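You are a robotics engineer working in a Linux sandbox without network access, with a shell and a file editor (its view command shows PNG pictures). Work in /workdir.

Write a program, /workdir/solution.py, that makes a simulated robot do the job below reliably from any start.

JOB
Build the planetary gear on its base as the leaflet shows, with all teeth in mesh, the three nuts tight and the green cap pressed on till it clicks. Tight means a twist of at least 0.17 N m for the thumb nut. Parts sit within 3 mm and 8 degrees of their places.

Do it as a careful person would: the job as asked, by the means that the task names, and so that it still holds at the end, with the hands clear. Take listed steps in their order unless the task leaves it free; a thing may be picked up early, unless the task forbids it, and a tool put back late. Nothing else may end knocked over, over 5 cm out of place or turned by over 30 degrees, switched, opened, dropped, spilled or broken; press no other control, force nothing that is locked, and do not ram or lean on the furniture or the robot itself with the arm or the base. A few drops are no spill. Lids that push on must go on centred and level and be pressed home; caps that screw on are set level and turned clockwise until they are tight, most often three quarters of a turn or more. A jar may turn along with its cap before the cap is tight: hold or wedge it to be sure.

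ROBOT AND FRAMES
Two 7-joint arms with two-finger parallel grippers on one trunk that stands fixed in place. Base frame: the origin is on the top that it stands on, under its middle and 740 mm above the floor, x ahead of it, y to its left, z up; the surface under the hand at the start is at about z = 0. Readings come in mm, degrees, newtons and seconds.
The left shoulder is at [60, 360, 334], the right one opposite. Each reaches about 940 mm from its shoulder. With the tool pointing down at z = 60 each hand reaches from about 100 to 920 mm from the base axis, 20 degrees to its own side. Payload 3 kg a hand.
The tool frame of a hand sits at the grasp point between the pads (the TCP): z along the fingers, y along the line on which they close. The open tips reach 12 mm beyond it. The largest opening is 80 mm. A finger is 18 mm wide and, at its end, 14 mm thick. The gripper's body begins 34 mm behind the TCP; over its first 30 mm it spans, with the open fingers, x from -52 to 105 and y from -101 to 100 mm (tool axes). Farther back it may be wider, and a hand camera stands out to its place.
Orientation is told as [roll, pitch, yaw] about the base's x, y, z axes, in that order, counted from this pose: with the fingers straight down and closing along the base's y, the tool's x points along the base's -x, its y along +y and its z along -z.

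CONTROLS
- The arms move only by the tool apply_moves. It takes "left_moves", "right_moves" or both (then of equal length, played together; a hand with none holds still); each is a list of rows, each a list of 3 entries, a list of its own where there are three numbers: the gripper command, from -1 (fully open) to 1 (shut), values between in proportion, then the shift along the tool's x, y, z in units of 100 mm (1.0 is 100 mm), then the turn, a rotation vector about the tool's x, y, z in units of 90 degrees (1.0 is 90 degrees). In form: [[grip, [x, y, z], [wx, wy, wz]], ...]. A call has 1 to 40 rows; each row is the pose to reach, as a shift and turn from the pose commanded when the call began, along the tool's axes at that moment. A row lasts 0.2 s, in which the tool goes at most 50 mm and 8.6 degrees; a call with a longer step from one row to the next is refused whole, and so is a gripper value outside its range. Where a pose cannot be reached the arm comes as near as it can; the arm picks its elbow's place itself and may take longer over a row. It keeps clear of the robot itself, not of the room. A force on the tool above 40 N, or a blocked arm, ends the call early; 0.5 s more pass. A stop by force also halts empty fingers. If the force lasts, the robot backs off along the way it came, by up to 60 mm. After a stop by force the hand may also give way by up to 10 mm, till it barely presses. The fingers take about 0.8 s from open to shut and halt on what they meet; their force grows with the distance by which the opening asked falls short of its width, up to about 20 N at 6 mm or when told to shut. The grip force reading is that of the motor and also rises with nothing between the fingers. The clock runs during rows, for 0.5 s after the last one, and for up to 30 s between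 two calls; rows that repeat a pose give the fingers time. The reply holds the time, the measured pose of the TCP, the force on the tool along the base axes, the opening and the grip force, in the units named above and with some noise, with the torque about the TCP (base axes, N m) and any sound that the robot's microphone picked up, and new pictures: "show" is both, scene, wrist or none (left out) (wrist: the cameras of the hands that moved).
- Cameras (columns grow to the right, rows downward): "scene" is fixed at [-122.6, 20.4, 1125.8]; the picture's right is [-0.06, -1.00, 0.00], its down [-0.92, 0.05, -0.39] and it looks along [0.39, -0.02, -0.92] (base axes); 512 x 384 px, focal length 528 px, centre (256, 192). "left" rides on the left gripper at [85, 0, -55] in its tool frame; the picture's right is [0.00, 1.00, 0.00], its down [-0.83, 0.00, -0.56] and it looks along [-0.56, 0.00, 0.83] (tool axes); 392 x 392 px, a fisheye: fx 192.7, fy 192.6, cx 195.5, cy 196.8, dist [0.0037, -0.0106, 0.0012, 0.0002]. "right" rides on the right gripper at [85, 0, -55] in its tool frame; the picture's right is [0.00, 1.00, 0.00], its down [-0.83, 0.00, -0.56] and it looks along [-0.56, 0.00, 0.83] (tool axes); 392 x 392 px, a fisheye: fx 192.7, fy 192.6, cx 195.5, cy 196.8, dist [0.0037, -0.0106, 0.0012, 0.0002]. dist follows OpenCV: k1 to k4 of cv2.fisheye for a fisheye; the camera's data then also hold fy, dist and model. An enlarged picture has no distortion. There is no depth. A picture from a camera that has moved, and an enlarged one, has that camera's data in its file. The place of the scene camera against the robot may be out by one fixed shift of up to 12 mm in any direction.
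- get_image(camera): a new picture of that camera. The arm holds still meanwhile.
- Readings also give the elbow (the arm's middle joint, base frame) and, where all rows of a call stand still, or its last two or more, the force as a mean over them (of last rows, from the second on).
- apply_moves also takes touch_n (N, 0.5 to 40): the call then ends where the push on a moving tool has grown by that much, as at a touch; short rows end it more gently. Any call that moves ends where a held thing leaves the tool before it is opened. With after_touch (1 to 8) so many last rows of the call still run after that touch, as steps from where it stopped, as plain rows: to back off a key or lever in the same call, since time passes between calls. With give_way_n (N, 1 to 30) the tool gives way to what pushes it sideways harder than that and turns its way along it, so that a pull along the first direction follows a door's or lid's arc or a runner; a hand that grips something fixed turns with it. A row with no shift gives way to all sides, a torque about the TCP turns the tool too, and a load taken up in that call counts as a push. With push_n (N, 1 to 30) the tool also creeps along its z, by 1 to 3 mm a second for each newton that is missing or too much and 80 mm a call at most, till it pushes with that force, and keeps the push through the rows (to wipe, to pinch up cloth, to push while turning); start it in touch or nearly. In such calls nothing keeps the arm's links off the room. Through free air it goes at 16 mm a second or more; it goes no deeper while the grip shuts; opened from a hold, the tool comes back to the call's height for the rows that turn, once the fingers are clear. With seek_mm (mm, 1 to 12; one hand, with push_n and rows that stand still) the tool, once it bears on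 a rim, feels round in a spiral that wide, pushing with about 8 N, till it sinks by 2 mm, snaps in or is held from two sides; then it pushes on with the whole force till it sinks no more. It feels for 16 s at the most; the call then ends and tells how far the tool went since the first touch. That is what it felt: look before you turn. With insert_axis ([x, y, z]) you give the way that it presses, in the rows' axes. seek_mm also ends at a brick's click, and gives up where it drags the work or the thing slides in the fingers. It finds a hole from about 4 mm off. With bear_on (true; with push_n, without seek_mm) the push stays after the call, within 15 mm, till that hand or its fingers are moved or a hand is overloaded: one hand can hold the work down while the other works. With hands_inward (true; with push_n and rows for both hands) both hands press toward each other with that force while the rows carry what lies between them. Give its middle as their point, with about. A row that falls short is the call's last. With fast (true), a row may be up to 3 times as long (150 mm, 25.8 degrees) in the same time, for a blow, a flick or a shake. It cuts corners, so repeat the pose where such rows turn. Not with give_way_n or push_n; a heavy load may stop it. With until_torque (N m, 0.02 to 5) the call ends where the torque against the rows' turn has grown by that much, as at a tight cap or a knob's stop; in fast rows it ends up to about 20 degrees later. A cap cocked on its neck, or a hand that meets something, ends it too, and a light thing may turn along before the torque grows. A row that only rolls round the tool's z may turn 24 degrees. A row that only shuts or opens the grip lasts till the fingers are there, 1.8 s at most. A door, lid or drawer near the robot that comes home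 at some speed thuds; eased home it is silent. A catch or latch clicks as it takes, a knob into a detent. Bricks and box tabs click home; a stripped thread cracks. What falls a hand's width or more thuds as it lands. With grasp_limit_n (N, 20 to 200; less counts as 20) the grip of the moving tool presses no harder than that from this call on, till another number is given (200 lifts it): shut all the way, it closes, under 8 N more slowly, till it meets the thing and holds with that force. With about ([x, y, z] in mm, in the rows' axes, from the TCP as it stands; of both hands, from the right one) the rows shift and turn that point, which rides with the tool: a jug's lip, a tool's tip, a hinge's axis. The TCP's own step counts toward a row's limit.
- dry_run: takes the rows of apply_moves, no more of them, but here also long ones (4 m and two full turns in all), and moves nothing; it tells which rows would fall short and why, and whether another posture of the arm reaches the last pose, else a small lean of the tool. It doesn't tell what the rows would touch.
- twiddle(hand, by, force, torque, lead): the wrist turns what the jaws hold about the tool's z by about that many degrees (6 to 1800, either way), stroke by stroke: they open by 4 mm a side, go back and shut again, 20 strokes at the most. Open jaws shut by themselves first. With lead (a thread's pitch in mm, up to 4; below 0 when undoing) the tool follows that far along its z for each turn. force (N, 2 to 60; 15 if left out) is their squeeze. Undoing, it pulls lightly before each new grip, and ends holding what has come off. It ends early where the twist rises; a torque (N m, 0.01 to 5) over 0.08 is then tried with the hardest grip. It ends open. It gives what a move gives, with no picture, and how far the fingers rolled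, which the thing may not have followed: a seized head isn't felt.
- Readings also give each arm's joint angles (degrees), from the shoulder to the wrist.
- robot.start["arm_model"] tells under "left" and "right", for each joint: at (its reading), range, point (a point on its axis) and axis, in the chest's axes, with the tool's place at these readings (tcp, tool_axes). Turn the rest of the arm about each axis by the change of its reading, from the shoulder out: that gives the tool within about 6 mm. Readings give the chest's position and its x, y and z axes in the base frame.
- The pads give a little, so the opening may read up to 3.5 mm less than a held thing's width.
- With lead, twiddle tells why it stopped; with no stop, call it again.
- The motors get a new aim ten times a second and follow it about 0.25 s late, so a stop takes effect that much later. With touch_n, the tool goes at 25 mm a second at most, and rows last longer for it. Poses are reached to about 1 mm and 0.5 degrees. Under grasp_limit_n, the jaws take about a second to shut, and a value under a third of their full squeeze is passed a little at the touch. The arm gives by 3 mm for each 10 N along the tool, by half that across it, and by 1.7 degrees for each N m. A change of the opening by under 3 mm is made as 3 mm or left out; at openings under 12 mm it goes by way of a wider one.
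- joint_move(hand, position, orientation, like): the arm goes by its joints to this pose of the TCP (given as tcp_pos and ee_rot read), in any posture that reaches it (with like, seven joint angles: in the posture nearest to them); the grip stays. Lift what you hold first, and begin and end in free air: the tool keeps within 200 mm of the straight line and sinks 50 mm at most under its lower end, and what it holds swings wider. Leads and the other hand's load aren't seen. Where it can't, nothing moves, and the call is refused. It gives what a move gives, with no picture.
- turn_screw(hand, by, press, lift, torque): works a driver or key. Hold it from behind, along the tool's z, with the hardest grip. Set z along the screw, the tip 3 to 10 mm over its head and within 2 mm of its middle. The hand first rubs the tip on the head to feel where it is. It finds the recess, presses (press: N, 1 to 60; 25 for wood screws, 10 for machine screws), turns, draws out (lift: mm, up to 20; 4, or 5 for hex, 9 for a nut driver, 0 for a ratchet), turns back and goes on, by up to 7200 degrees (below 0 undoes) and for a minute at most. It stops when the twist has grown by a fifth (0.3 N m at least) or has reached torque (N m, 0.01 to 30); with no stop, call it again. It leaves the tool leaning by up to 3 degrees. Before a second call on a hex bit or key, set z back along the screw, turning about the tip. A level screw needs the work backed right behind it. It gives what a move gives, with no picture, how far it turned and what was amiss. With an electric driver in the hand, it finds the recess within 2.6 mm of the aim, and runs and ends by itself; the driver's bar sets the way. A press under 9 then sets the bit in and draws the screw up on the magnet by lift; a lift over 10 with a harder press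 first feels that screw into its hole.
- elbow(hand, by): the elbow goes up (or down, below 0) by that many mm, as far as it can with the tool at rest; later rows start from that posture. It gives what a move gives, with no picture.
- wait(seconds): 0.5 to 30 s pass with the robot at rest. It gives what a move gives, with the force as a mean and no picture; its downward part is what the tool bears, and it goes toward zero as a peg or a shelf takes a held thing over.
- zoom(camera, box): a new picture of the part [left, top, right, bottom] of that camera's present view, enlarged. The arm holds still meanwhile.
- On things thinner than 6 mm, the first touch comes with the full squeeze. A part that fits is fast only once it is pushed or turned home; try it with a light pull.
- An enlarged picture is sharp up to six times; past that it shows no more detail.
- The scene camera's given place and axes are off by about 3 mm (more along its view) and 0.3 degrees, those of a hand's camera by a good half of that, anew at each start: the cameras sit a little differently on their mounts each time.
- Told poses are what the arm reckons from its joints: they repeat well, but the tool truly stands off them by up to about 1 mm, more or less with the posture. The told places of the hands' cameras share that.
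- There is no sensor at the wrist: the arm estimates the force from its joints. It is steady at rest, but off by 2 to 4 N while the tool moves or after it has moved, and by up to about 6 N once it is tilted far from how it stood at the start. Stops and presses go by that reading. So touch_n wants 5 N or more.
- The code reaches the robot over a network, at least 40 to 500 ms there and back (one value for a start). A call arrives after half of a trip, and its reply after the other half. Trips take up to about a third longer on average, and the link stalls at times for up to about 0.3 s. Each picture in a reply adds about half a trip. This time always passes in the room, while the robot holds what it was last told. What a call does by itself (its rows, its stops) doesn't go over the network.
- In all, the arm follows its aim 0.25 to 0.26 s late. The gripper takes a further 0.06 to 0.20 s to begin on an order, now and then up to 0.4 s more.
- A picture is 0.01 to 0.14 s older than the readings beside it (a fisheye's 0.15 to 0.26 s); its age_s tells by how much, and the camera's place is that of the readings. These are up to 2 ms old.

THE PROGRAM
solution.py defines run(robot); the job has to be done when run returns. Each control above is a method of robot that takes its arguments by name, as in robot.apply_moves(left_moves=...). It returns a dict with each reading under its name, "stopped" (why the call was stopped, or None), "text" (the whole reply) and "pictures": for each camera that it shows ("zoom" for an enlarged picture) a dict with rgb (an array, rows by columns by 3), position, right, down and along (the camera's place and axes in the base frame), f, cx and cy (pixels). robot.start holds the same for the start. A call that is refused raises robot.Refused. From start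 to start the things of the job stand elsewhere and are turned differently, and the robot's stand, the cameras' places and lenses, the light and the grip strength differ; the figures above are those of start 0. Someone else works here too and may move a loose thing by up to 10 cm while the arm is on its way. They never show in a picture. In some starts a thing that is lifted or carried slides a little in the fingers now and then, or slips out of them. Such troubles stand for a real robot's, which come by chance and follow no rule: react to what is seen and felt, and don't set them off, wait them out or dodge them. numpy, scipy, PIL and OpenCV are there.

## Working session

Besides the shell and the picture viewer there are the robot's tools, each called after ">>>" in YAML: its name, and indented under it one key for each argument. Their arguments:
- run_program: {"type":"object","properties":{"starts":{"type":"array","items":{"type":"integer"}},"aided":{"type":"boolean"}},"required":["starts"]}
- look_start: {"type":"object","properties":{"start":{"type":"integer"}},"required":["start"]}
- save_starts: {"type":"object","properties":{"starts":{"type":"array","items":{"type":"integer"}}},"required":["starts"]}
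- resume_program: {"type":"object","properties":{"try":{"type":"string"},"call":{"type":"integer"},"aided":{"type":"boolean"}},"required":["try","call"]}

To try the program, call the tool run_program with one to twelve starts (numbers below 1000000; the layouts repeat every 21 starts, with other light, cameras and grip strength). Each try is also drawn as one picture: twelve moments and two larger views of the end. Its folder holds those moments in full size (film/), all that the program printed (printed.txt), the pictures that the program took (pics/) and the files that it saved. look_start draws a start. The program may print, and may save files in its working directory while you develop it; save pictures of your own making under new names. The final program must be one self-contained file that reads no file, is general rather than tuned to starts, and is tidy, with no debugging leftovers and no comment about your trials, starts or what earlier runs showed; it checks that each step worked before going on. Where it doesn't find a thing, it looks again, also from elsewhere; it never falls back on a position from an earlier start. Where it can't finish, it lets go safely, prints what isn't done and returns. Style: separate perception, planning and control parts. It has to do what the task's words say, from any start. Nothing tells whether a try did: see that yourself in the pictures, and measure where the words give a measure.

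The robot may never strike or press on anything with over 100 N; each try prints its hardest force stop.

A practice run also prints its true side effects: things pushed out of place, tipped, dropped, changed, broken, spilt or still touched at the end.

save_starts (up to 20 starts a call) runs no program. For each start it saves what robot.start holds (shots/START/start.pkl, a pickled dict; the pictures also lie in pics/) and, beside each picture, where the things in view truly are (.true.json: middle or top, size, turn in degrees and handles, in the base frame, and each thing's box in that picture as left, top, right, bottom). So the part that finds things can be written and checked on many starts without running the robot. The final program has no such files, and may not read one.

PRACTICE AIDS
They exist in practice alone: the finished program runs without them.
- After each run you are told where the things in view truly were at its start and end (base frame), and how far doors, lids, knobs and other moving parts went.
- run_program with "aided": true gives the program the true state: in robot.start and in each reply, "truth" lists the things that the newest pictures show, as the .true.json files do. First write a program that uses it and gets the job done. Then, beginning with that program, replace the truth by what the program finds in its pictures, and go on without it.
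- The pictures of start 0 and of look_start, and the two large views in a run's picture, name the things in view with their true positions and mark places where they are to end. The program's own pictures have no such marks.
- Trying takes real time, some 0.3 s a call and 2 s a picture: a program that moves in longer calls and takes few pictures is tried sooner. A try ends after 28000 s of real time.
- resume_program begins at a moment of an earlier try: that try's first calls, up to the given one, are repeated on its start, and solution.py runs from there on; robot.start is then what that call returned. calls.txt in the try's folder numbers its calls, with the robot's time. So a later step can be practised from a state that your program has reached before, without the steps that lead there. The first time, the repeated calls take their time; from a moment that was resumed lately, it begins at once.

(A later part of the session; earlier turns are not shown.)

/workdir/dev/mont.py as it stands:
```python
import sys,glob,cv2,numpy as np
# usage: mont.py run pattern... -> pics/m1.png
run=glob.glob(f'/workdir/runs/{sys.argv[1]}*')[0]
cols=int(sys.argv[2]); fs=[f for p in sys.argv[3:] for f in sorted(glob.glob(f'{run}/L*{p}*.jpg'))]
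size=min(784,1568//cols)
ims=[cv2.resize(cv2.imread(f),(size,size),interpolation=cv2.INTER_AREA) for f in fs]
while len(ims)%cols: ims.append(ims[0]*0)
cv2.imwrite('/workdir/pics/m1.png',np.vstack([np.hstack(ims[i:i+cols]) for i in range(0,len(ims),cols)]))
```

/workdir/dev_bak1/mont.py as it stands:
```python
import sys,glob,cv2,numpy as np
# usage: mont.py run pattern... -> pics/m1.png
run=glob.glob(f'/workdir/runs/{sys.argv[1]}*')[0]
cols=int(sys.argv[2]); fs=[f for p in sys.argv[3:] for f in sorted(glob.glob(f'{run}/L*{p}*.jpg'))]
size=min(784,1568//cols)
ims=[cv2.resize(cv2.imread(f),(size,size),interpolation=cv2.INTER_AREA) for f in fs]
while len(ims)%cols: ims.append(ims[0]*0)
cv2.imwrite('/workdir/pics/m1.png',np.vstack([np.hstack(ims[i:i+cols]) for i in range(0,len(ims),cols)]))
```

>>> run_program:
  starts: [0,1,9]

```text
start 0: the program ran to its end; ended at 102 s after 72 calls; force stops 0; side effects: none; picture: runs/009_start0/film.png
truly, at the start (base frame, mm): bronze bush middle [520.0, 245.0, 5.0], turned -76.0 degrees; planet carrier middle [364.0, 198.0, 11.0], turned -100.0 degrees; ring gear middle [167.0, 72.0, 13.0], turned -74.0 degrees; planet gear middle [198.0, 263.0, 9.0], turned -69.0 degrees; planet gear middle [266.0, 252.0, 9.0], turned -71.0 degrees; planet gear middle [219.0, 375.0, 9.0], turned -57.0 degrees; sun gear middle [439.0, 293.0, 12.0], turned -75.0 degrees; planet carrier middle [424.0, -122.0, 11.0], turned -111.0 degrees; ring gear middle [224.0, -143.0, 13.0], turned -72.0 degrees; planet gear middle [208.0, -276.0, 9.0], turned -103.0 degrees; planet gear middle [295.0, -282.0, 9.0], turned -87.0 degrees; planet gear middle [176.0, -376.0, 9.0], turned -89.0 degrees; sun gear middle [456.0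, -478.0, 12.0], turned -72.0 degrees; top bridge middle [450.0, -344.0, 8.0], turned -89.0 degrees; white handwheel middle [466.0, 369.0, 14.0], turned -68.0 degrees; thumb nut middle [426.0, 85.0, 7.0], turned -125.0 degrees
truly, at the end (base frame, mm): bronze bush middle [295.0, -10.0, 19.0], turned -166.0 degrees; planet carrier middle [287.0, -10.0, 34.0], turned -90.0 degrees; ring gear middle [167.0, 72.0, 13.0], turned -74.0 degrees; planet gear middle [198.0, 263.0, 9.0], turned -69.0 degrees; planet gear middle [266.0, 252.0, 9.0], turned -71.0 degrees; planet gear middle [219.0, 375.0, 9.0], turned -57.0 degrees; sun gear middle [439.0, 293.0, 12.0], turned -75.0 degrees; planet carrier middle [424.0, -122.0, 11.0], turned -111.0 degrees; ring gear middle [224.0, -143.0, 13.0], turned -72.0 degrees; planet gear middle [208.0, -276.0, 9.0], turned -103.0 degrees; planet gear middle [295.0, -282.0, 9.0], turned -87.0 degrees; planet gear middle [176.0, -376.0, 9.0], turned -89.0 degrees; sun gear middle [456.0, -478.0, 12.0], turned -72.0 degrees; top bridge middle [450.0, -344.0, 8.0], turned -89.0 degrees; white handwheel middle [466.0, 369.0, 14.0], turned -68.0 degrees; thumb nut middle [426.0, 85.0, 7.0], turned -125.0 degrees
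[71 101] the left arm was stopped: fell short
[71 101] Stopped because the left arm was stopped: fell short. Not done: ring 1, planet 1a, planet 1b, planet 1c, sun 1, carrier 2, ring 2, planet 2a, planet 2b, planet 2c, sun 2, bridge, nut a, nut b, nut c, wheel, cap.
[72 102] Traceback (most recent call last):
  File "solution.py", line 1676, in run
    else: _run(robot)
          ~~~~^^^^^^^
  File "solution.py", line 1531, in run
    job.withdraw()
    ~~~~~~~~~~~~^^
  File "solution.py", line 1519, in withdraw
    self.park(arm)
    ~~~~~~~~~^^^^^
  File "solution.py", line 1243, in park
    self.go(arm, arm.aim.raised(200 - arm.aim.p[2]))
    ~~~~~~~^^^^^^^^^^^^^^^^^^^^^^^^^^^^^^^^^^^^^^^^^
  File "solution.py", line 1238, in go
    arm.travel(arm.reach.route(arm.aim, goal, boxes, surface_of(self.table.things(but=load))), rest=1)
    ~~~~~~~~~~^^^^^^^^^^^^^^^^^^^^^^^^^^^^^^^^^^^^^^^^^^^^^^^^^^^^^^^^^^^^^^^^^^^^^^^^^^^^^^^^^^^^^^^^
  File "solution.py", line 1163, in travel
    raise Trouble(f"the {self.side} arm was stopped: {stopped}")
<run_path>.Trouble: the left arm was stopped: fell short

start 1: the program ran to its end; ended at 138 s after 91 calls; force stops 0; side effects: gear ring is still touched; picture: runs/009_start1/film.png
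truly, at the start (base frame, mm): bronze bush middle [462.0, 324.0, 5.0], turned -89.0 degrees; planet carrier middle [383.0, 204.0, 11.0], turned -83.0 degrees; ring gear middle [212.0, 130.0, 13.0], turned -103.0 degrees; planet gear middle [319.0, 330.0, 9.0], turned -74.0 degrees; planet gear middle [342.0, 458.0, 9.0], turned -118.0 degrees; sun gear middle [382.0, 289.0, 12.0], turned -91.0 degrees; planet carrier middle [408.0, -183.0, 11.0], turned -120.0 degrees; ring gear middle [256.0, -193.0, 13.0], turned -98.0 degrees; planet gear middle [204.0, -377.0, 9.0], turned -120.0 degrees; planet gear middle [337.0, -343.0, 9.0], turned -73.0 degrees; planet gear middle [291.0, -443.0, 9.0], turned -101.0 degrees; sun gear middle [387.0, -431.0, 12.0], turned -64.0 degrees; top bridge middle [515.0, -339.0, 8.0], turned -99.0 degrees; white handwheel middle [552.0, 286.0, 14.0], turned -87.0 degrees; thumb nut middle [382.0, 102.0, 7.0], turned -74.0 degrees; thumb nut middle [493.0, 415.0, 7.0], turned -96.0 degrees
truly, at the end (base frame, mm): bronze bush middle [295.0, -10.0, 19.0], turned -89.0 degrees; planet carrier middle [383.0, 204.0, 11.0], turned -83.0 degrees; ring gear middle [393.0, -605.0, 286.0], turned -128.0 degrees; planet gear middle [171.0, 306.0, 9.0], turned -78.0 degrees; planet gear middle [319.0, 330.0, 9.0], turned -74.0 degrees; planet gear middle [342.0, 458.0, 9.0], turned -118.0 degrees; sun gear middle [382.0, 289.0, 12.0], turned -91.0 degrees; planet carrier middle [286.0, -10.0, 34.0], turned -90.0 degrees; ring gear middle [256.0, -193.0, 13.0], turned -98.0 degrees; planet gear middle [204.0, -377.0, 9.0], turned -120.0 degrees; planet gear middle [337.0, -343.0, 9.0], turned -73.0 degrees; planet gear middle [291.0,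 -443.0, 9.0], turned -101.0 degrees; sun gear middle [387.0, -431.0, 12.0], turned -64.0 degrees; top bridge middle [515.0, -339.0, 8.0], turned -99.0 degrees; white handwheel middle [481.0, 200.0, 14.0], turned -65.0 degrees; thumb nut middle [382.0, 102.0, 7.0], turned -74.0 degrees
[89 131] the ring 1 does not go into its place
[89 131] Stopped because the ring 1 does not go into its place. Not done: ring 1, planet 1a, planet 1b, planet 1c, sun 1, carrier 2, ring 2, planet 2a, planet 2b, planet 2c, sun 2, bridge, nut a, nut b, nut c, wheel, cap.

start 9: the program ran to its end; ended at 91 s after 73 calls; force stops 0; side effects: none; picture: runs/009_start9/film.png
truly, at the start (base frame, mm): bronze bush middle [459.0, 362.0, 5.0], turned -98.0 degrees; planet carrier middle [356.0, 237.0, 11.0], turned -86.0 degrees; ring gear middle [195.0, 208.0, 13.0], turned -69.0 degrees; planet gear middle [161.0, 425.0, 9.0], turned -124.0 degrees; planet gear middle [360.0, 469.0, 9.0], turned -115.0 degrees; planet gear middle [279.0, 427.0, 9.0], turned -99.0 degrees; sun gear middle [404.0, 351.0, 12.0], turned -96.0 degrees; planet carrier middle [431.0, -86.0, 11.0], turned -74.0 degrees; ring gear middle [178.0, -138.0, 13.0], turned -83.0 degrees; planet gear middle [219.0, -270.0, 9.0], turned -76.0 degrees; planet gear middle [292.0, -320.0, 9.0], turned -113.0 degrees; sun gear middle [283.0, -396.0, 12.0], turned -107.0 degrees; top bridge middle [492.0, -237.0, 8.0], turned -90.0 degrees; white handwheel middle [322.0, 350.0, 14.0], turned -86.0 degrees; thumb nut middle [436.0, 267.0, 7.0], turned -117.0 degrees; thumb nut middle [376.0, 527.0, 7.0], turned -94.0 degrees
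truly, at the end (base frame, mm): bronze bush middle [295.0, 90.0, 19.0], turned -98.0 degrees; planet carrier middle [356.0, 237.0, 11.0], turned -86.0 degrees; ring gear middle [195.0, 208.0, 13.0], turned -69.0 degrees; planet gear middle [161.0, 425.0, 9.0], turned -124.0 degrees; planet gear middle [360.0, 469.0, 9.0], turned -115.0 degrees; planet gear middle [279.0, 427.0, 9.0], turned -99.0 degrees; sun gear middle [404.0, 351.0, 12.0], turned -96.0 degrees; planet carrier middle [286.0, 90.0, 34.0], turned -90.0 degrees; ring gear middle [178.0, -138.0, 13.0], turned -83.0 degrees; planet gear middle [153.0, -268.0, 9.0], turned -79.0 degrees; planet gear middle [219.0, -270.0, 9.0], turned -76.0 degrees; planet gear middle [292.0, -320.0, 9.0], turned -113.0 degrees; sun gear middle [283.0, -396.0, 12.0], turned -107.0 degrees; top bridge middle [492.0, -237.0, 8.0], turned -90.0 degrees; white handwheel middle [322.0, 350.0, 14.0], turned -86.0 degrees; thumb nut middle [436.0, 267.0, 7.0], turned -117.0 degrees
[73 88] no ring is within reach
[73 88] Stopped because no ring is within reach. Not done: ring 1, planet 1a, planet 1b, planet 1c, sun 1, carrier 2, ring 2, planet 2a, planet 2b, planet 2c, sun 2, bridge, nut a, nut b, nut c, wheel, cap.
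```

```bash
cd /workdir; cut -c1-230 runs/009_start0/log.txt
```

```text
[0 0] MOUNT {'left': array([ 1.02, -2.01,  0.7 ]), 'right': array([ 0.66,  0.22, -2.25])}
[1 2]   apply r 7  [543.2, -133.2, 329.6] [0.0, 0.0, 0.0] F [0.7, -2.2, -1.2] T [0.11, 0.09, -0.17] o 80.0 q7 25.0  
[2 4]   apply r 8  [429.2, -299.9, 329.6] [0.2, 20.0, -0.2] F [1.0, -0.5, -0.4] T [-0.14, 0.14, -0.17] o 80.0 q7 8.2  
[3 6]   apply l 4  [525.8, 323.0, 330.2] [0.0, -0.1, 0.0] F [-0.7, -0.9, -0.7] T [0.04, -0.14, 0.01] o 80.0 q7 3.6  
[4 8]   apply l 6  [429.6, 299.9, 330.3] [-0.1, 19.8, -0.1] F [-0.9, -0.6, 1.0] T [-0.02, -0.08, 0.12] o 80.0 q7 5.5  
[5 8]   get_image {'camera': 'left'}
[6 8]   get_image {'camera': 'right'}
[6 8]    drift [0.21 0.15 0.25]
[6 8] SURVEY base [295.    -9.06   0.  ] yaw 0.0 tilt 0.0 leaflet [524.  -5.   4.] [('ring', [217.0, -146.0], 20), ('ring', [159.0, 71.0], 15), ('bridge', [430.0, -344.0], 0), ('wheel', [467.0, 371.0], -5), ('planet', [266.0, 253.
[6 8] === FILL ['bush']
[7 24]   apply r 15  [342.4, -642.7, 299.9] [0.1, 0.2, -44.9] F [1.0, -1.8, 1.3] T [0.01, -0.08, -0.2] o 80.0 q7 11.5  
[9 24] PLAN bush left cost 6.9 lean 0.0 [520.63 245.76  14.2 ] [475. -14.  14. 104.] -> [295.    -9.06  26.2 ] [438. -58.  26.  58.]
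[10 29]   apply l 18  [520.5, 330.8, 79.3] [-0.1, 0.2, 89.9] F [-1.2, -0.2, 0.3] T [-0.04, -0.06, 0.2] o 43.0 q7 95.4  
[11 29]   zoom {'camera': 'left', 'box': [149, 43, 246, 127]}
[11 29]    drift [ 0.69 -0.94 -0.07]
[11 29] SIGHT bush support 0.98 [520.59 244.39   0.  ] yaw 0.0 tilt 0.0 moved [-0.03 -1.37  0.  ]
[13 29] PLAN bush left cost 6.9 lean 0.0 [520.59 244.39  14.2 ] [475. -14.  14. 104.] -> [295.    -9.06  26.2 ] [438. -58.  26.  58.]
[14 32]   apply l 9  [520.9, 244.3, 41.0] [-0.1, 0.1, 90.0] F [0.6, -2.4, -0.2] T [0.25, 0.14, 0.19] o 43.0 q7 103.8  
[15 33]   apply l 2  [520.6, 244.4, 31.4] [-0.1, 0.0, 90.0] F [0.3, -1.9, 0.5] T [0.21, 0.09, 0.07] o 43.0 q7 103.7  
[16 34]   apply l 4 {'touch_n': 8.0} [520.8, 244.2, 13.9] [-0.1, 0.0, 90.0] F [-0.6, -0.2, 0.6] T [-0.06, 0.01, 0.09] o 43.0 q7 101.0  
[17 36]   apply l 2  [520.8, 244.3, 13.9] [-0.1, 0.0, 90.0] F [-0.7, -0.1, 0.8] T [-0.05, 0.04, 0.1] o 26.7 q7 101.1  
[18 40]   apply l 16  [328.5, 21.5, 150.5] [0.1, 0.3, 42.5] F [-0.2, -3.7, 1.6] T [0.36, 0.0, 0.04] o 26.7 q7 93.5  
[19 40]   zoom {'camera': 'left', 'box': [118, 43, 276, 201]}
[19 40]    drift [ 0.12 -0.78 -0.3 ]
[19 40] GEAR cpu 0.1 base 0.75 [295.58 -10.34   1.59] yaw 0.07 tilt 0.11 moved [ 0.58 -1.28  1.59]
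[20 43]   apply l 12  [295.4, -10.2, 62.7] [0.0, 0.1, 0.0] F [-1.3, -0.3, 1.0] T [0.06, -0.27, -0.02] o 26.7 q7 67.8  
[21 44]   apply l 1  [295.5, -10.4, 58.0] [-0.1, 0.1, 0.0] F [-0.7, 0.5, 1.4] T [0.0, -0.15, 0.07] o 26.7 q7 68.4  
[22 44]   zoom {'camera': 'left', 'box': [145, 178, 250, 284]}
[22 44]    drift [ 0.49 -0.51 -0.18]
[22 44]    HELD bush 0.92  shift [-0.37  0.05 -0.54] turn [-0.03 -0.13  0.  ]
[22 44] GEAR cpu 0.1 base 0.88 [296.64 -10.29   1.42] yaw 0.03 tilt 0.05 moved [ 0.99  0.09 -0.17]
[22 44] SEAT [296.17 -10.32  26.79] [-0.13  0.13 -0.  ]
[23 45]   apply l 2  [295.8, -9.8, 46.4] [-0.1, 0.1, 0.0] F [-1.2, -0.3, 0.4] T [0.16, -0.1, 0.14] o 26.7 q7 69.5  
[24 46]   apply l 2  [296.3, -10.5, 42.6] [0.0, 0.1, 0.0] F [-1.0, -0.4, 0.7] T [0.06, -0.02, 0.09] o 26.7 q7 69.8  
[25 47]   apply l 6 {'touch_n': 5.0} [295.9, -10.5, 42.1] [0.0, 0.1, 0.0] F [-0.3, -0.8, 0.9] T [0.06, 0.01, 0.02] o 26.7 q7 69.9 stopped in row 4 (left hand): the force on the tool changed by as much 
[25 47] LOWER short 15.31 off [-0.27 -0.18 15.31]
[26 48]   apply l 1  [296.9, -10.4, 47.9] [0.0, 0.1, 0.0] F [0.8, -1.1, 0.3] T [0.0, 0.13, 0.08] o 26.7 q7 69.2  
[27 49]   apply l 2  [295.6, -10.4, 57.0] [-0.1, 0.1, 0.0] F [1.1, -0.6, -0.1] T [0.18, 0.13, -0.16] o 26.7 q7 68.4  
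[28 49]   zoom {'camera': 'left', 'box': [146, 178, 250, 284]}
[28 49]    drift [ 0.28 -0.24  0.02]
[28 49]    HELD bush 0.92  shift [-0.41  0.03 -0.51] turn [-0.03 -0.14 -0.  ]
[28 49] GEAR cpu 0.0 base 0.90 [296.13 -10.08   1.44] yaw 0.04 tilt 0.05 moved [ 0.48  0.3  -0.15]
[28 49] SEAT [295.62 -10.09  26.83] [-0.13  0.14 -0.  ]
[29 50]   apply l 2  [295.8, -10.1, 47.0] [-0.1, 0.1, 0.0] F [1.0, -0.3, -0.2] T [0.0, 0.26, 0.11] o 26.7 q7 69.4  
[30 52]   apply l 3  [295.6, -10.1, 42.7] [0.0, 0.1, 0.0] F [0.7, 0.1, 0.0] T [-0.03, 0.17, 0.11] o 26.7 q7 69.8  
[31 53]   apply l 6 {'touch_n': 5.0} [295.3, -10.1, 35.9] [0.0, 0.1, 0.0] F [0.2, 0.2, -0.1] T [0.04, 0.06, 0.15] o 26.7 q7 70.5  
[32 55]   apply l 3 {'touch_n': 8.0} [295.1, -10.5, 27.8] [0.0, 0.1, 0.0] F [0.4, 0.6, 0.9] T [0.07, 0.12, 0.05] o 26.7 q7 71.2  
[32 55] LOWER short 0.97 off [-0.52 -0.41  0.97]
[33 56]   apply l 1  [295.3, -10.3, 26.9] [-0.3, 0.1, 0.0] F [-0.1, 0.3, 0.5] T [0.05, -0.06, 0.05] o 34.7 q7 71.1  
[34 57]   apply l 4  [295.0, -10.0, 55.1] [-0.4, 0.1, 0.0] F [-1.6, -0.1, 1.7] T [-0.02, -0.07, 0.13] o 34.7 q7 68.4  
[35 59]   apply l 9  [341.0, -9.8, 151.2] [-0.4, 0.1, 0.0] F [-1.7, -1.2, 0.4] T [0.08, -0.16, 0.14] o 34.7 q7 54.3  
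[36 59]   zoom {'camera': 'left', 'box': [118, 42, 276, 201]}
[36 59]    drift [ 0.04 -0.62 -0.35]
[36 59] GEAR cpu 0.1 base 0.70 [295.97  -9.96   1.27] yaw -0.01 tilt 0.05 moved [ 0.32  0.42 -0.32]
[36 59]        bush 0.65 (0.4,-0.4) -0.0
[36 59] === FILL ['carrier 1']
[38 59] PLAN carrier 1 left cost 3.9 lean 0.0 [366.84 213.88  23.  ] [340. -25.  23. -45.] -> [286.99   5.66  45.27] [421. -57.  45.  -3.]
[39 63]   apply l 15  [396.2, 134.0, 88.1] [-0.2, -0.4, -69.9] F [-1.4, -2.0, 2.8] T [0.15, 0.0, 0.18] o 79.7 q7 -32.2  
[40 63]   zoom {'camera': 'left', 'box': [126, 51, 271, 195]}
[40 63]    drift [ 0.57  0.28 -0.15]
[40 63] SIGHT carrier support 0.95 [374.16 197.51   0.  ] yaw 49.6 tilt 0.0 moved [1.16 0.55 0.  ]
[42 63] PLAN carrier 1 left cost 3.9 lean 0.0 [368.13 214.48  23.  ] [341. -25.  23. -45.] -> [286.99   5.66  45.27] [421. -57.  45.  -3.]
[43 66]   apply l 9  [368.0, 214.7, 62.7] [0.0, -0.1, -70.4] F [0.1, -1.9, 1.2] T [0.22, 0.0, 0.13] o 79.7 q7 -39.5  
[44 68]   apply l 2  [368.1, 214.8, 52.1] [0.0, -0.1, -70.4] F [-0.4, -1.7, 1.3] T [0.09, 0.05, 0.05] o 79.7 q7 -37.1  
[45 69]   apply l 6 {'touch_n': 8.0} [368.0, 214.0, 22.6] [0.0, -0.1, -70.4] F [0.7, -0.9, 0.2] T [0.15, 0.2, 0.07] o 79.7 q7 -33.7  
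[46 71]   apply l 2  [367.9, 214.0, 22.6] [0.0, -0.1, -70.4] F [0.9, -0.9, 0.2] T [0.14, 0.19, 0.08] o 69.5 q7 -33.7  
[47 75]   apply l 17  [286.9, 4.6, 70.5] [0.0, -0.4, -60.2] F [-1.2, -3.2, 2.6] T [0.38, -0.03, 0.12] o 69.5 q7 8.6  
[48 76]   apply l 1  [286.6, 4.7, 66.1] [0.0, -0.3, -60.2] F [-0.7, -2.9, 2.9] T [0.31, -0.05, 0.1] o 69.5 q7 9.3  
[49 76]   zoom {'camera': 'left', 'box': [129, 182, 269, 323]}
[49 76]    drift [ 0.65  0.21 -0.19]
[49 76]    HELD carrier 0.88  shift [ 0.09 -0.07 -1.06] turn [-0.16 -0.5   0.43]
[49 76] GEAR cpu 0.1 base 0.79 [297.09 -10.15   1.54] yaw -0.04 tilt 0.11 moved [ 1.1  -0.22  0.27]
[49 76]        bush 0.82 (0.3,-0.3) -0.0
[49 76] SEAT [288.35   4.82  44.23] [ -0.16   0.4  -59.57]
[50 78]   apply l 2  [288.6, 4.7, 55.0] [-0.2, 0.5, -59.6] F [-0.6, -1.9, 2.4] T [0.16, -0.06, 0.09] o 69.5 q7 10.5  
[51 79]   apply l 2  [288.6, 4.5, 50.9] [-0.2, 0.4, -59.6] F [-1.0, -2.0, 2.0] T [0.23, -0.05, 0.13] o 69.5 q7 11.0  
[52 80]   apply l 6 {'touch_n': 5.0} [288.0, 4.9, 50.0] [-0.2, 0.5, -59.6] F [-0.6, -1.6, 1.9] T [0.18, 0.02, 0.07] o 69.5 q7 11.3 stopped in row 5 (left hand): the force on the tool changed by as much 
[52 80] LOWER short 5.77 off [-0.35  0.08  5.77]
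[53 81]   apply l 1  [288.8, 4.9, 55.3] [-0.2, 0.5, -59.6] F [-0.2, -0.5, 1.3] T [0.04, 0.05, 0.11] o 69.5 q7 10.3  
[54 82]   apply l 2  [286.4, 5.4, 65.1] [0.0, -0.2, -59.6] F [0.7, -1.2, 0.1] T [0.18, 0.05, 0.04] o 69.5 q7 9.8  
[55 82]   zoom {'camera': 'left', 'box': [129, 183, 268, 324]}
[55 82]    drift [ 0.3   0.01 -0.16]
[55 82]    HELD carrier 0.86  shift [ 0.13 -0.05 -1.1 ] turn [-0.08 -0.47  0.49]
[55 82] GEAR cpu 0.1 base 0.80 [296.88 -10.13   1.31] yaw 0.03 tilt 0.10 moved [ 0.9  -0.21  0.04]
[55 82]        bush 0.80 (0.3,-0.3) 0.0
[55 82] SEAT [288.08   4.82  43.96] [ -0.08   0.37 -59.44]
[56 84]   apply l 2  [288.6, 4.9, 54.6] [-0.2, 0.6, -59.7] F [0.6, 0.2, 0.5] T [-0.13, 0.13, 0.11] o 69.5 q7 10.5  
[57 85]   apply l 2  [287.5, 4.9, 50.9] [-0.2, 0.5, -59.6] F [1.1, 0.3, -0.6] T [-0.06, 0.16, 0.17] o 69.5 q7 11.2  
[58 87]   apply l 6 {'touch_n': 5.0} [287.8, 5.0, 48.9] [-0.2, 0.5, -59.7] F [-0.1, 0.7, 1.0] T [-0.01, 0.1, 0.16] o 69.5 q7 11.3 stopped in row 3 (left hand): the force on the tool changed by as much 
[58 87] LOWER short 4.94 off [-0.28  0.18  4.94]
[59 87]   apply l 1  [287.9, 5.1, 55.0] [-0.2, 0.5, -59.7] F [0.3, -0.8, -0.2] T [0.14, 0.05, 0.01] o 69.5 q7 10.5  
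[60 88]   apply l 2  [287.6, 5.4, 66.0] [0.0, -0.1, -59.6] F [-0.4, -0.4, -1.0] T [0.04, -0.02, 0.05] o 69.5 q7 9.5  
[61 88]   zoom {'camera': 'left', 'box': [129, 182, 269, 324]}
[61 88]    drift [ 0.48 -0.06 -0.01]
[61 88]    HELD carrier 0.85  shift [ 0.09 -0.05 -1.1 ] turn [-0.12 -0.51  0.46]
[61 88] GEAR cpu 0.1 base 0.82 [296.68 -10.22   1.38] yaw 0.11 tilt 0.18 moved [ 0.69 -0.29  0.11]
[61 88]        bush 0.87 (0.5,-0.2) 0.0
[61 88] SEAT [287.33   5.53  44.05] [ -0.12   0.41 -59.38]
[62 90]   apply l 2  [286.7, 5.5, 54.6] [0.0, -0.1, -59.6] F [-1.2, 0.4, 0.3] T [-0.1, -0.04, 0.24] o 69.5 q7 11.4  
[63 91]   apply l 2  [287.5, 4.9, 51.5] [0.3, 0.3, -59.2] F [-2.2, -0.5, 0.3] T [-0.02, -0.21, 0.2] o 69.5 q7 12.5  
[64 93]   apply l 6 {'touch_n': 5.0} [287.5, 5.9, 45.6] [-0.2, 0.6, -59.2] F [-2.2, 0.4, 0.3] T [0.02, -0.19, 0.01] o 69.5 q7 12.3 stopped in row 6 (left hand): the force on the tool changed by as much 
[64 93] LOWER short 1.55 off [0.17 0.37 1.55]
[65 94]   apply l 1  [287.6, 5.9, 45.6] [-0.2, 0.6, -59.2] F [-2.0, 0.3, 0.1] T [0.03, -0.2, 0.02] o 77.6 q7 12.3  
[66 96]   apply l 4  [287.2, 6.0, 73.8] [-0.2, 0.6, -59.2] F [-1.5, 1.5, 0.4] T [-0.2, -0.14, 0.08] o 77.6 q7 8.2  
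[67 98]   apply l 9  [319.7, -49.0, 151.3] [0.0, -0.1, -59.2] F [-0.5, -1.3, 1.1] T [0.23, 0.13, 0.11] o 77.6 q7 2.5  
[68 98]   zoom {'camera': 'left', 'box': [117, 41, 276, 200]}
[68 98]    drift [ 0.67  0.36 -0.04]
[68 98] GEAR cpu 0.1 base 0.46 [297.35  -9.99   2.39] yaw -0.09 tilt 0.25 moved [ 1.36 -0.06  1.12]
[68 98]        bush 0.88 (1.5,-1.4) -0.0 | carrier 1 0.80 (0.2,0.6) 0.4
[68 98] === FILL ['ring 1']
[70 98] PLAN ring 1 left cost 7.1 lean 0.0 [ 159.59 -130.58   27.  ] [501. -79.  27. -26.] -> [291.96 -68.84  41.39] [488. -62.  41.  56.]
[71 101]   apply l 12  [158.2, -200.6, 131.9] [0.1, -0.1, -100.9] F [-0.9, -0.5, 0.8] T [0.14, 0.1, 0.05] o 28.5 q7 -6.4  left hand out of reach, approached as far as the arm can: row 7 (row 7: the arm would meet the other arm; sh
PRINT the left arm was stopped: fell short
PRINT Stopped because the left arm was stopped: fell short. Not done: ring 1, planet 1a, planet 1b, planet 1c, sun 1, carrier 2, ring 2, planet 2a, planet 2b, planet 2c, sun 2, bridge, nut a, nut b, nut c, wheel, cap.
[72 102]   apply l 8  [158.4, -200.3, 165.5] [0.1, -0.1, -100.8] F [-1.5, -1.5, 1.8] T [0.14, 0.01, -0.02] o 28.5 q7 -8.8  left hand out of reach, approached as far as the arm can: row 5 (row 5: the arm would meet the other arm; s
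PRINT Traceback (most recent call last):
  File "solution.py", line 1676, in run
    else: _run(robot)
          ~~~~^^^^^^^
  File "solution.py", line 1531, in run
    job.withdraw()
    ~~~~~~~~~~~~^^
  File "solution.py", line 1519, in withdraw
    self.park(arm)
    ~~~~~~~~~^^^^^
  File "solution.py", line 1243, in park
    self.go(arm, arm.aim.raised(200 - arm.aim.p[2]))
    ~~~~~~~^^^^^^^^^^^^^^^^^^^^^^^^^^^^^^^^^^^^^^^^^
  File "solution.py", line 1238, in go
    arm.travel(arm.reach.route(arm.aim, goal, boxes, surface_of(self.table.things(but=load))), rest=1)
    ~~~~~~~~~~^^^^^^^^^^^^^^^^^^^^^^^^^^^^^^^^^^^^^^^^^^^^^^^^^^^^^^^^^^^^^^^^^^^^^^^^^^^^^^^^^^^^^^^^
  File "solution.py", line 1163, in travel
    raise Trouble(f"the {self.side} arm was stopped: {stopped}")
<run_path>.Trouble: the left arm was stopped: fell short
```

```bash
cd /workdir; grep -v "apply . [0-9]*  \[" runs/009_start1/log.txt | cut -c1-230;  grep -v "apply " runs/009_start9/log.txt | cut -c1-330
```

```text
[0 0] MOUNT {'left': array([-1.46, -0.05, -0.82]), 'right': array([1.97, 0.  , 0.92])}
[5 7]   get_image {'camera': 'left'}
[5 7]    drift [-0.43  0.08 -0.29]
[6 7]   get_image {'camera': 'right'}
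[6 7]    drift [-0.28  0.3   0.59]
[6 7] SURVEY base [293.    -6.06   0.  ] yaw 0.0 tilt 0.0 leaflet [520.  -5.   4.] [('ring', [247.0, -191.0], -10), ('ring', [203.0, 132.0], -10), ('bridge', [497.0, -335.0], -10), ('wheel', [551.0, 285.0], -10), ('planet', [289.0
[6 7] === FILL ['bush']
[9 23] PLAN bush left cost 5.8 lean 0.0 [461.57 324.08  14.2 ] [403.  -5.  14.   5.] -> [293.    -6.06  26.2 ] [434. -58.  26.  58.]
[11 26]   zoom {'camera': 'left', 'box': [150, 71, 237, 152]}
[11 26]    drift [-0.08 -0.31 -0.23]
[11 26] SIGHT bush support 0.97 [461.86 323.79   0.  ] yaw 0.0 tilt 0.0 moved [ 0.29 -0.29  0.  ]
[13 26] PLAN bush left cost 5.8 lean 0.0 [461.86 323.79  14.2 ] [403.  -5.  14.   5.] -> [293.    -6.06  26.2 ] [434. -58.  26.  58.]
[16 31]   apply l 4 {'touch_n': 8.0} [462.3, 324.0, 14.6] [0.2, 0.1, 0.2] F [1.2, -2.3, -2.1] T [0.09, 0.25, 0.02] o 43.0 q7 9.3  
[19 36]   zoom {'camera': 'left', 'box': [115, 41, 273, 200]}
[19 36]    drift [-1.14 -0.85 -0.26]
[19 36] GEAR cpu 0.1 base 0.70 [293.45 -10.29   0.9 ] yaw 0.16 tilt 0.13 moved [ 0.45 -4.23  0.9 ]
[22 41]   zoom {'camera': 'left', 'box': [142, 175, 247, 280]}
[22 41]    HELD bush 0.91  shift [ 0.15 -0.04 -0.06] turn [-0.03 -0.12  0.  ]
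[22 41] GEAR cpu 0.1 base 0.86 [295.03  -9.93   1.12] yaw 0.13 tilt 0.17 moved [1.56 0.27 0.23]
[22 41] SEAT [295.33  -9.94  27.46] [0.17 0.22 0.2 ]
[25 45]   apply l 6 {'touch_n': 5.0} [295.5, -9.7, 36.3] [0.0, 0.1, 0.4] F [0.1, -2.2, -3.7] T [0.0, 0.04, -0.01] o 26.9 q7 71.0  
[26 46]   apply l 3 {'touch_n': 8.0} [295.2, -10.2, 28.6] [0.0, 0.1, 0.4] F [-0.4, -0.2, -0.3] T [0.01, 0.05, 0.1] o 26.9 q7 71.7  
[26 46] LOWER short 1.14 off [-0.13 -0.26  1.14]
[30 51]   zoom {'camera': 'left', 'box': [115, 41, 273, 199]}
[30 51] GEAR cpu 0.1 base 0.81 [294.35  -9.68   1.28] yaw 0.08 tilt 0.24 moved [0.88 0.52 0.38]
[30 51]        bush 0.73 (0.5,-0.2) -0.0
[30 51] === FILL ['carrier 1']
[34 58] PLAN carrier 1 right cost 3.7 lean 0.0 [ 399.41 -195.06   23.  ] [377.  26.  23.   4.] -> [285.51 -25.19  45.28] [404.  56.  45.   4.]
[36 63]   zoom {'camera': 'right', 'box': [125, 53, 268, 196]}
[36 63]    drift [-0.16 -0.33 -0.06]
[36 63] SIGHT carrier support 0.96 [ 415.08 -187.91    0.  ] yaw 30.2 tilt 0.0 moved [ 0.08 -1.85  0.  ]
[38 63] PLAN carrier 1 right cost 3.7 lean 0.0 [ 399.52 -196.97   23.  ] [377.  26.  23.   5.] -> [285.51 -25.19  45.28] [404.  56.  45.   4.]
[41 69]   apply r 6 {'touch_n': 8.0} [399.7, -196.7, 23.1] [-0.2, -0.1, 30.1] F [0.4, -0.1, 0.4] T [-0.08, 0.15, 0.27] o 80.1 q7 -2.1  
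[44 74]   zoom {'camera': 'right', 'box': [116, 42, 274, 201]}
[44 74]    drift [ 0.22 -0.99 -0.02]
[44 74] GEAR cpu 0.1 base 0.73 [295.1  -10.7    1.17] yaw 0.01 tilt 0.11 moved [ 0.62 -1.11 -0.11]
[44 74]        bush 0.68 (0.5,-0.1) 0.0
[47 78]   zoom {'camera': 'right', 'box': [126, 182, 265, 323]}
[47 78]    drift [ 0.01 -1.08  0.13]
[47 78]    HELD carrier 0.87  shift [-0.28  0.04 -1.09] turn [-0.26 -0.39  0.28]
[47 78] GEAR cpu 0.1 base 0.81 [295.4  -10.27   1.56] yaw 0.07 tilt 0.06 moved [0.3  0.5  0.39]
[47 78]        bush 0.91 (0.3,-0.2) 0.0
[47 78] SEAT [286.61 -25.64  44.7 ] [-0.06  0.49 60.23]
[50 82]   apply r 6 {'touch_n': 5.0} [286.1, -25.6, 46.3] [-0.2, 0.5, 60.4] F [0.2, -0.9, 0.9] T [-0.01, -0.13, 0.2] o 69.3 q7 7.2 stopped in row 6 (right hand): the force on the tool changed by as muc 
[50 82] LOWER short 1.6 off [-0.51  0.04  1.6 ]
[54 87]   zoom {'camera': 'right', 'box': [116, 42, 274, 201]}
[54 87]    drift [-0.15 -0.99  0.03]
[54 87] GEAR cpu 0.1 base 0.68 [294.97 -10.42   1.55] yaw 0.08 tilt 0.13 moved [-0.14  0.35  0.38]
[54 87]        bush 0.43 (1.2,-0.6) -0.0 | carrier 1 0.80 (0.3,0.3) 0.3
[54 87] === FILL ['ring 1']
[56 87] PLAN ring 1 right cost 8.3 lean 0.0 [188.12  74.81  27.  ] [453.  74.  27. -89.] -> [289.89 -69.5   40.55] [370.  52.  41. -57.]
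[58 92]   get_image {'camera': 'right'}
[58 92]    drift [0.41 0.56 0.1 ]
[58 92] SIGHT ring support 0.82 [203.42 132.38   0.  ] yaw -12.5 tilt 0.0 moved [-0.02  0.38  0.  ]
[60 92] PLAN ring 1 right cost 8.2 lean 0.0 [185.58  75.93  27.  ] [454.  74.  27. -91.] -> [289.89 -69.5   40.55] [370.  52.  41. -57.]
[63 98]   apply r 7 {'touch_n': 8.0} [185.8, 75.9, 27.3] [-0.2, 0.2, -17.4] F [-0.8, 0.3, 0.4] T [-0.02, 0.14, 0.23] o 29.0 q7 103.9  
[67 104]   get_image {'camera': 'right'}
[67 104]    drift [ 0.1   0.53 -0.04]
[67 104]    HELD ring 0.77  shift [ 0.84 -0.27 -0.33] turn [-0.36 -0.01 -0.75]
[67 104] GEAR cpu 0.1 base 0.73 [295.73  -8.81   1.39] yaw 0.30 tilt 0.07 moved [ 0.76  1.71 -0.16]
[67 104]        carrier 1 0.71 (-0.0,0.3) -0.4
[67 104] SEAT [291.23 -67.32  40.63] [-0.46  0.2  -5.82]
[70 109]   apply r 6 {'touch_n': 5.0} [291.1, -67.5, 114.9] [-0.6, -0.2, -5.8] F [-0.3, -1.2, -0.1] T [0.06, 0.18, 0.09] o 13.3 q7 58.2 stopped in row 6 (right hand): the force on the tool changed by as muc 
[70 109] LOWER short 74.27 off [-0.13 -0.18 74.27]
[73 111]   get_image {'camera': 'right'}
[73 111]    drift [-0.08  0.41 -0.17]
[73 111]    HELD ring 0.77  shift [ 0.93 -0.26 -0.31] turn [-0.38 -0.13 -0.88]
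[73 111] GEAR cpu 0.1 base 0.71 [295.6   -8.54   1.65] yaw 0.64 tilt 0.07 moved [0.63 1.98 0.1 ]
[73 111]        carrier 1 0.68 (-0.2,0.4) -0.3
[73 111] SEAT [291.45 -67.17  40.94] [-0.49  0.33 -5.6 ]
[76 116]   apply r 6 {'touch_n': 5.0} [291.1, -67.5, 114.7] [-0.3, 0.4, -5.9] F [-0.4, 0.1, -0.7] T [-0.09, 0.05, 0.18] o 13.3 q7 56.6 stopped in row 6 (right hand): the force on the tool changed by as muc 
[76 116] LOWER short 73.76 off [-0.35 -0.33 73.76]
[79 118]   get_image {'camera': 'right'}
[79 118]    drift [ 0.34  0.3  -0.02]
[79 118]    HELD ring 0.77  shift [ 0.98 -0.25 -0.37] turn [-0.48 -0.5  -1.03]
[79 118] GEAR cpu 0.1 base 0.71 [296.17  -8.49   1.67] yaw 0.29 tilt 0.04 moved [1.2  2.03 0.12]
[79 118]        carrier 1 0.72 (-0.1,0.4) -0.1
[79 118] SEAT [290.74 -66.94  41.  ] [-0.59  0.7  -6.1 ]
[82 123]   apply r 6 {'touch_n': 5.0} [290.4, -67.2, 114.8] [-0.3, 0.7, -6.4] F [0.4, -0.8, 0.1] T [-0.03, 0.12, 0.14] o 13.3 q7 56.5 stopped in row 6 (right hand): the force on the tool changed by as muc 
[82 123] LOWER short 73.8 off [-0.34 -0.26 73.8 ]
[85 125]   get_image {'camera': 'right'}
[85 125]    HELD ring 0.77  shift [ 1.04 -0.23 -0.38] turn [-0.51 -0.58 -1.11]
[85 125] GEAR cpu 0.1 base 0.71 [295.63  -9.45   1.47] yaw 0.31 tilt 0.10 moved [ 0.67  1.07 -0.08]
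[85 125]        carrier 1 0.70 (-0.0,0.7) -0.4
[85 125] SEAT [292.31 -68.15  40.79] [-0.62  0.78 -6.17]
[88 130]   apply r 6 {'touch_n': 5.0} [291.7, -68.3, 115.1] [-0.7, 0.7, -6.2] F [-1.2, -1.8, 1.4] T [-0.02, -0.01, 0.15] o 13.3 q7 56.6 stopped in row 6 (right hand): the force on the tool changed by as muc 
[88 130] LOWER short 74.31 off [-0.61 -0.15 74.31]
PRINT the ring 1 does not go into its place
PRINT Stopped because the ring 1 does not go into its place. Not done: ring 1, planet 1a, planet 1b, planet 1c, sun 1, carrier 2, ring 2, planet 2a, planet 2b, planet 2c, sun 2, bridge, nut a, nut b, nut c, wheel, cap.
[0 0] MOUNT {'left': array([-0.63, -1.31,  1.11]), 'right': array([-0.58, -0.22,  1.36])}
[5 9]   get_image {'camera': 'left'}
[5 9]    drift [-0.    0.37 -0.19]
[6 9]   get_image {'camera': 'right'}
[6 9]    drift [ 0.23  0.55 -0.17]
[6 9] SURVEY base [295.    92.24   0.  ] yaw 0.0 tilt 0.0 leaflet [520.  95.   4.] [('ring', [171.0, -140.0], 5), ('ring', [187.0, 206.0], 20), ('bridge', [474.0, -237.0], 0), ('wheel', [322.0, 351.0], -5), ('planet', [219.0, -272.0], 15), ('planet', [157.0, -273.0], 15), ('planet', [292.0, -320.0], 0), ('planet', [285.0, 428.0]
[6 9] === FILL ['bush']
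[9 25] PLAN bush left cost 5.8 lean 0.0 [459.58 363.4   14.2 ] [399.   1.  14.  -1.] -> [295.    92.24  26.2 ] [356. -49.  26.  49.]
[11 28]   zoom {'camera': 'left', 'box': [156, 98, 235, 176]}
[11 28] SIGHT bush support 0.96 [459.68 362.63   0.  ] yaw -0.0 tilt 0.0 moved [ 0.1  -0.76  0.  ]
[13 28] PLAN bush left cost 5.8 lean 0.0 [459.68 362.63  14.2 ] [400.   0.  14.  -0.] -> [295.    92.24  26.2 ] [356. -49.  26.  49.]
[19 39]   zoom {'camera': 'left', 'box': [116, 39, 276, 200]}
[19 39]    drift [-0.15  0.95 -0.13]
[19 39] GEAR cpu 0.1 base 0.67 [295.45  91.08   1.39] yaw 0.04 tilt 0.12 moved [ 0.45 -1.16  1.39]
[22 43]   zoom {'camera': 'left', 'box': [142, 174, 249, 282]}
[22 43]    drift [ 0.18 -0.15 -0.47]
[22 43]    HELD bush 0.89  shift [ 0.29  0.1  -0.54] turn [-0.03 -0.22  0.  ]
[22 43] GEAR cpu 0.1 base 0.70 [295.73  89.51   1.4 ] yaw 0.16 tilt 0.02 moved [ 0.34 -1.62  0.01]
[22 43] SEAT [296.18  89.42  27.06] [-0.13  0.12 -0.1 ]
[26 49] LOWER short 1.04 off [-0.28  0.08  1.04]
[30 54]   zoom {'camera': 'left', 'box': [117, 41, 276, 200]}
[30 54]    drift [ 0.09 -0.12 -0.42]
[30 54] GEAR cpu 0.1 base 0.77 [295.11  90.03   1.39] yaw 0.00 tilt 0.06 moved [-0.27 -1.1   0.  ]
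[30 54]        bush 0.74 (0.6,-0.3) 0.0
[30 54] === FILL ['carrier 1']
[32 54] PLAN carrier 1 left cost 4.5 lean 0.0 [428.5  -68.81  23.  ] [565. -49.  23.   3.] -> [286.15 105.63  45.39] [340. -48.  45. -12.]
[34 57]   zoom {'camera': 'left', 'box': [128, 96, 265, 235]}
[34 57]    drift [-0.19  0.7  -0.44]
[34 57] SIGHT carrier support 0.93 [440.09 -82.31   0.  ] yaw -43.8 tilt 0.0 moved [-0.91 -0.56  0.  ]
[36 57] PLAN carrier 1 left cost 4.6 lean 0.0 [427.1  -69.85  23.  ] [565. -50.  23.   6.] -> [286.15 105.63  45.39] [340. -48.  45. -12.]
[43 70]   zoom {'camera': 'left', 'box': [126, 180, 267, 323]}
[43 70]    drift [ 0.06  0.93 -0.58]
[43 70]    HELD carrier 0.80  shift [-0.65 -0.05 -1.62] turn [-0.16 -1.17  0.18]
[43 70] GEAR cpu 0.1 base 0.77 [296.    90.84   1.34] yaw -0.01 tilt 0.15 moved [ 0.85  0.8  -0.05]
[43 70]        bush 0.83 (0.5,-0.7) -0.0
[43 70] SEAT [286.59 106.83  44.  ] [ -0.15   1.17 -59.5 ]
[46 75] LOWER short 1.8 off [-0.09 -0.73  1.8 ]
[50 81]   zoom {'camera': 'left', 'box': [115, 40, 274, 199]}
[50 81]    drift [-0.18  0.79 -0.47]
[50 81] GEAR cpu 0.1 base 0.54 [295.74  90.97   1.66] yaw -0.05 tilt 0.18 moved [0.59 0.93 0.27]
[50 81]        bush 0.84 (1.8,-1.2) -0.0 | carrier 1 0.61 (0.2,-0.8) -0.0
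[50 81] === FILL ['ring 1']
[53 88]   dry right right hand would fall short: row 1, 2, 3 (row 1: joint 4, 7 at its end (1 is at the shoulder); short by 606.0 mm and 122.0 degrees; another posture of the arm reaches the last pose)
[54 88]   dry left left hand would fall short: row 1, 2, 3 (row 1: joint 2, 4 at its end (1 is at the shoulder); short by 514.0 mm and 23.0 degrees; another posture of the arm reaches the last pose)
[55 88]   dry left left hand would fall short: row 1, 2, 3 (row 1: the arm would meet the robot's body; short by 496.0 mm and 93.0 degrees; another posture of the arm reaches the last pose)
[56 88]   dry left left hand would fall short: row 1, 2, 3 (row 1: joint 2, 4 at its end (1 is at the shoulder); short by 585.0 mm and 30.0 degrees; another posture of the arm reaches the last pose)
[57 88]   dry right right hand would fall short: row 1, 2, 3 (row 1: the arm would meet the robot's body; short by 400.0 mm and 36.0 degrees; another posture of the arm reaches the last pose)
[58 88]   dry right right hand would fall short: row 1, 2, 3 (row 1: the arm would meet the robot's body; short by 340.0 mm and 98.0 degrees; another posture of the arm reaches the last pose)
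[59 88]   dry right right hand would fall short: row 1, 2, 3 (row 1: joint 2, 7 at its end (1 is at the shoulder); short by 455.0 mm and 90.0 degrees; another posture of the arm reaches the last pose)
[60 88]   dry left left hand would fall short: row 1, 2, 3 (row 1: the arm would meet the robot's body; short by 482.0 mm and 64.0 degrees; another posture of the arm reaches the last pose)
[61 88]   dry left left hand would fall short: row 1, 2, 3 (row 1: the arm would meet the robot's body; short by 483.0 mm and 59.0 degrees; another posture of the arm reaches the last pose)
[62 88]   dry left left hand would fall short: row 1, 2, 3 (row 1: the arm would meet the robot's body; short by 486.0 mm and 53.0 degrees; another posture of the arm reaches the last pose)
[63 88]   dry left left hand would fall short: row 1, 2, 3 (row 1: the arm would meet the robot's body; short by 647.0 mm and 79.0 degrees; another posture of the arm reaches the last pose)
[64 88]   dry left left hand would fall short: row 1, 2, 3 (row 1: the arm would meet the robot's body; short by 625.0 mm and 100.0 degrees; another posture of the arm reaches the last pose)
[65 88]   dry right right hand would fall short: row 1, 2, 3 (row 1: the arm would meet the robot's body; short by 613.0 mm and 130.0 degrees; another posture of the arm reaches the last pose)
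[66 88]   dry right right hand would fall short: row 1, 2, 3 (row 1: joint 4, 7 at its end (1 is at the shoulder); short by 606.0 mm and 122.0 degrees; another posture of the arm reaches the last pose)
[67 88]   dry right right hand would fall short: row 1, 2, 3 (row 1: the arm would meet the robot's body; short by 623.0 mm and 123.0 degrees; another posture of the arm reaches the last pose)
[68 88]   dry right right hand would fall short: row 1, 2, 3 (row 1: the arm would meet the robot's body; short by 635.0 mm and 116.0 degrees; another posture of the arm reaches the last pose)
[69 88]   dry left left hand would fall short: row 1, 2, 3 (row 1: joint 2, 4 at its end (1 is at the shoulder); short by 514.0 mm and 23.0 degrees; another posture of the arm reaches the last pose)
[70 88]   dry right right hand would fall short: row 1, 2, 3 (row 1: the arm would meet the robot's body; short by 646.0 mm and 110.0 degrees; another posture of the arm reaches the last pose)
[71 88]   dry left left hand would fall short: row 1, 2, 3 (row 1: the arm would meet the robot's body; short by 627.0 mm and 68.0 degrees; another posture of the arm reaches the last pose)
[72 88]   dry left left hand would fall short: row 1, 2, 3 (row 1: the arm would meet the robot's body; short by 496.0 mm and 93.0 degrees; another posture of the arm reaches the last pose)
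[73 88]   dry left left hand would fall short: row 1, 2, 3 (row 1: the arm would meet the robot's body; short by 634.0 mm and 93.0 degrees; another posture of the arm reaches the last pose)
[73 88] PLAN none
PRINT no ring is within reach
PRINT Stopped because no ring is within reach. Not done: ring 1, planet 1a, planet 1b, planet 1c, sun 1, carrier 2, ring 2, planet 2a, planet 2b, planet 2c, sun 2, bridge, nut a, nut b, nut c, wheel, cap.
```

```bash
cd /workdir/runs/009_start0; ls pics; for f in pics/000_left.json pics/02*_zoom.json; do cat $f; echo; done; sed -n 18,30p calls.txt | cut -c1-300
```

```text
000_left.json
000_left.png
000_right.json
000_right.png
000_scene.json
000_scene.png
006_left.json
006_left.png
007_right.json
007_right.png
013_zoom.json
013_zoom.png
023_zoom.json
023_zoom.png
026_zoom.json
026_zoom.png
033_zoom.json
033_zoom.png
043_zoom.json
043_zoom.png
048_zoom.json
048_zoom.png
059_zoom.json
059_zoom.png
066_zoom.json
066_zoom.png
073_zoom.json
073_zoom.png
081_zoom.json
081_zoom.png
{"position": [441.5, 322.9, 367.2], "right": [-0.0001, 1.0, -0.0008], "down": [0.8264, 0.0006, 0.563], "along": [0.563, -0.0005, -0.8264], "f": 192.7, "cx": 195.5, "cy": 196.8, "fy": 192.6, "dist": [0.0037, -0.0106, 0.0012, 0.0002], "model": "fisheye", "age_s": 0.2}
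{"position": [266.7, -36.3, 205.7], "right": [-0.6755, 0.7374, 0.0016], "down": [0.6124, 0.5599, 0.5581], "along": [0.4106, 0.3779, -0.8298], "f": 340.3, "cx": 191.3, "cy": 383.4, "age_s": 0.188}
{"position": [211.6, -11.0, 113.0], "right": [-0.0007, 1.0, -0.0017], "down": [0.8276, 0.0015, 0.5613], "along": [0.5613, -0.0011, -0.8276], "f": 651.4, "cx": 188.0, "cy": 65.3, "age_s": 0.203}
18 39.5 s apply_moves
19 39.5 s zoom
20 42.7 s apply_moves
21 43.5 s apply_moves
22 43.6 s zoom
23 44.9 s apply_moves
24 45.9 s apply_moves
25 47.1 s apply_moves
26 48.0 s apply_moves
27 49.0 s apply_moves
28 49.1 s zoom
29 50.3 s apply_moves
30 51.5 s apply_moves
```

```bash
cd /workdir; python3 dev/mont.py 009_start0 2 0019 0022 0049 0068; cp pics/m1.png pics/m2.png; python3 dev/mont.py 009_start1 2 0058 0067 0047 0054
```

```text
(no output)
```

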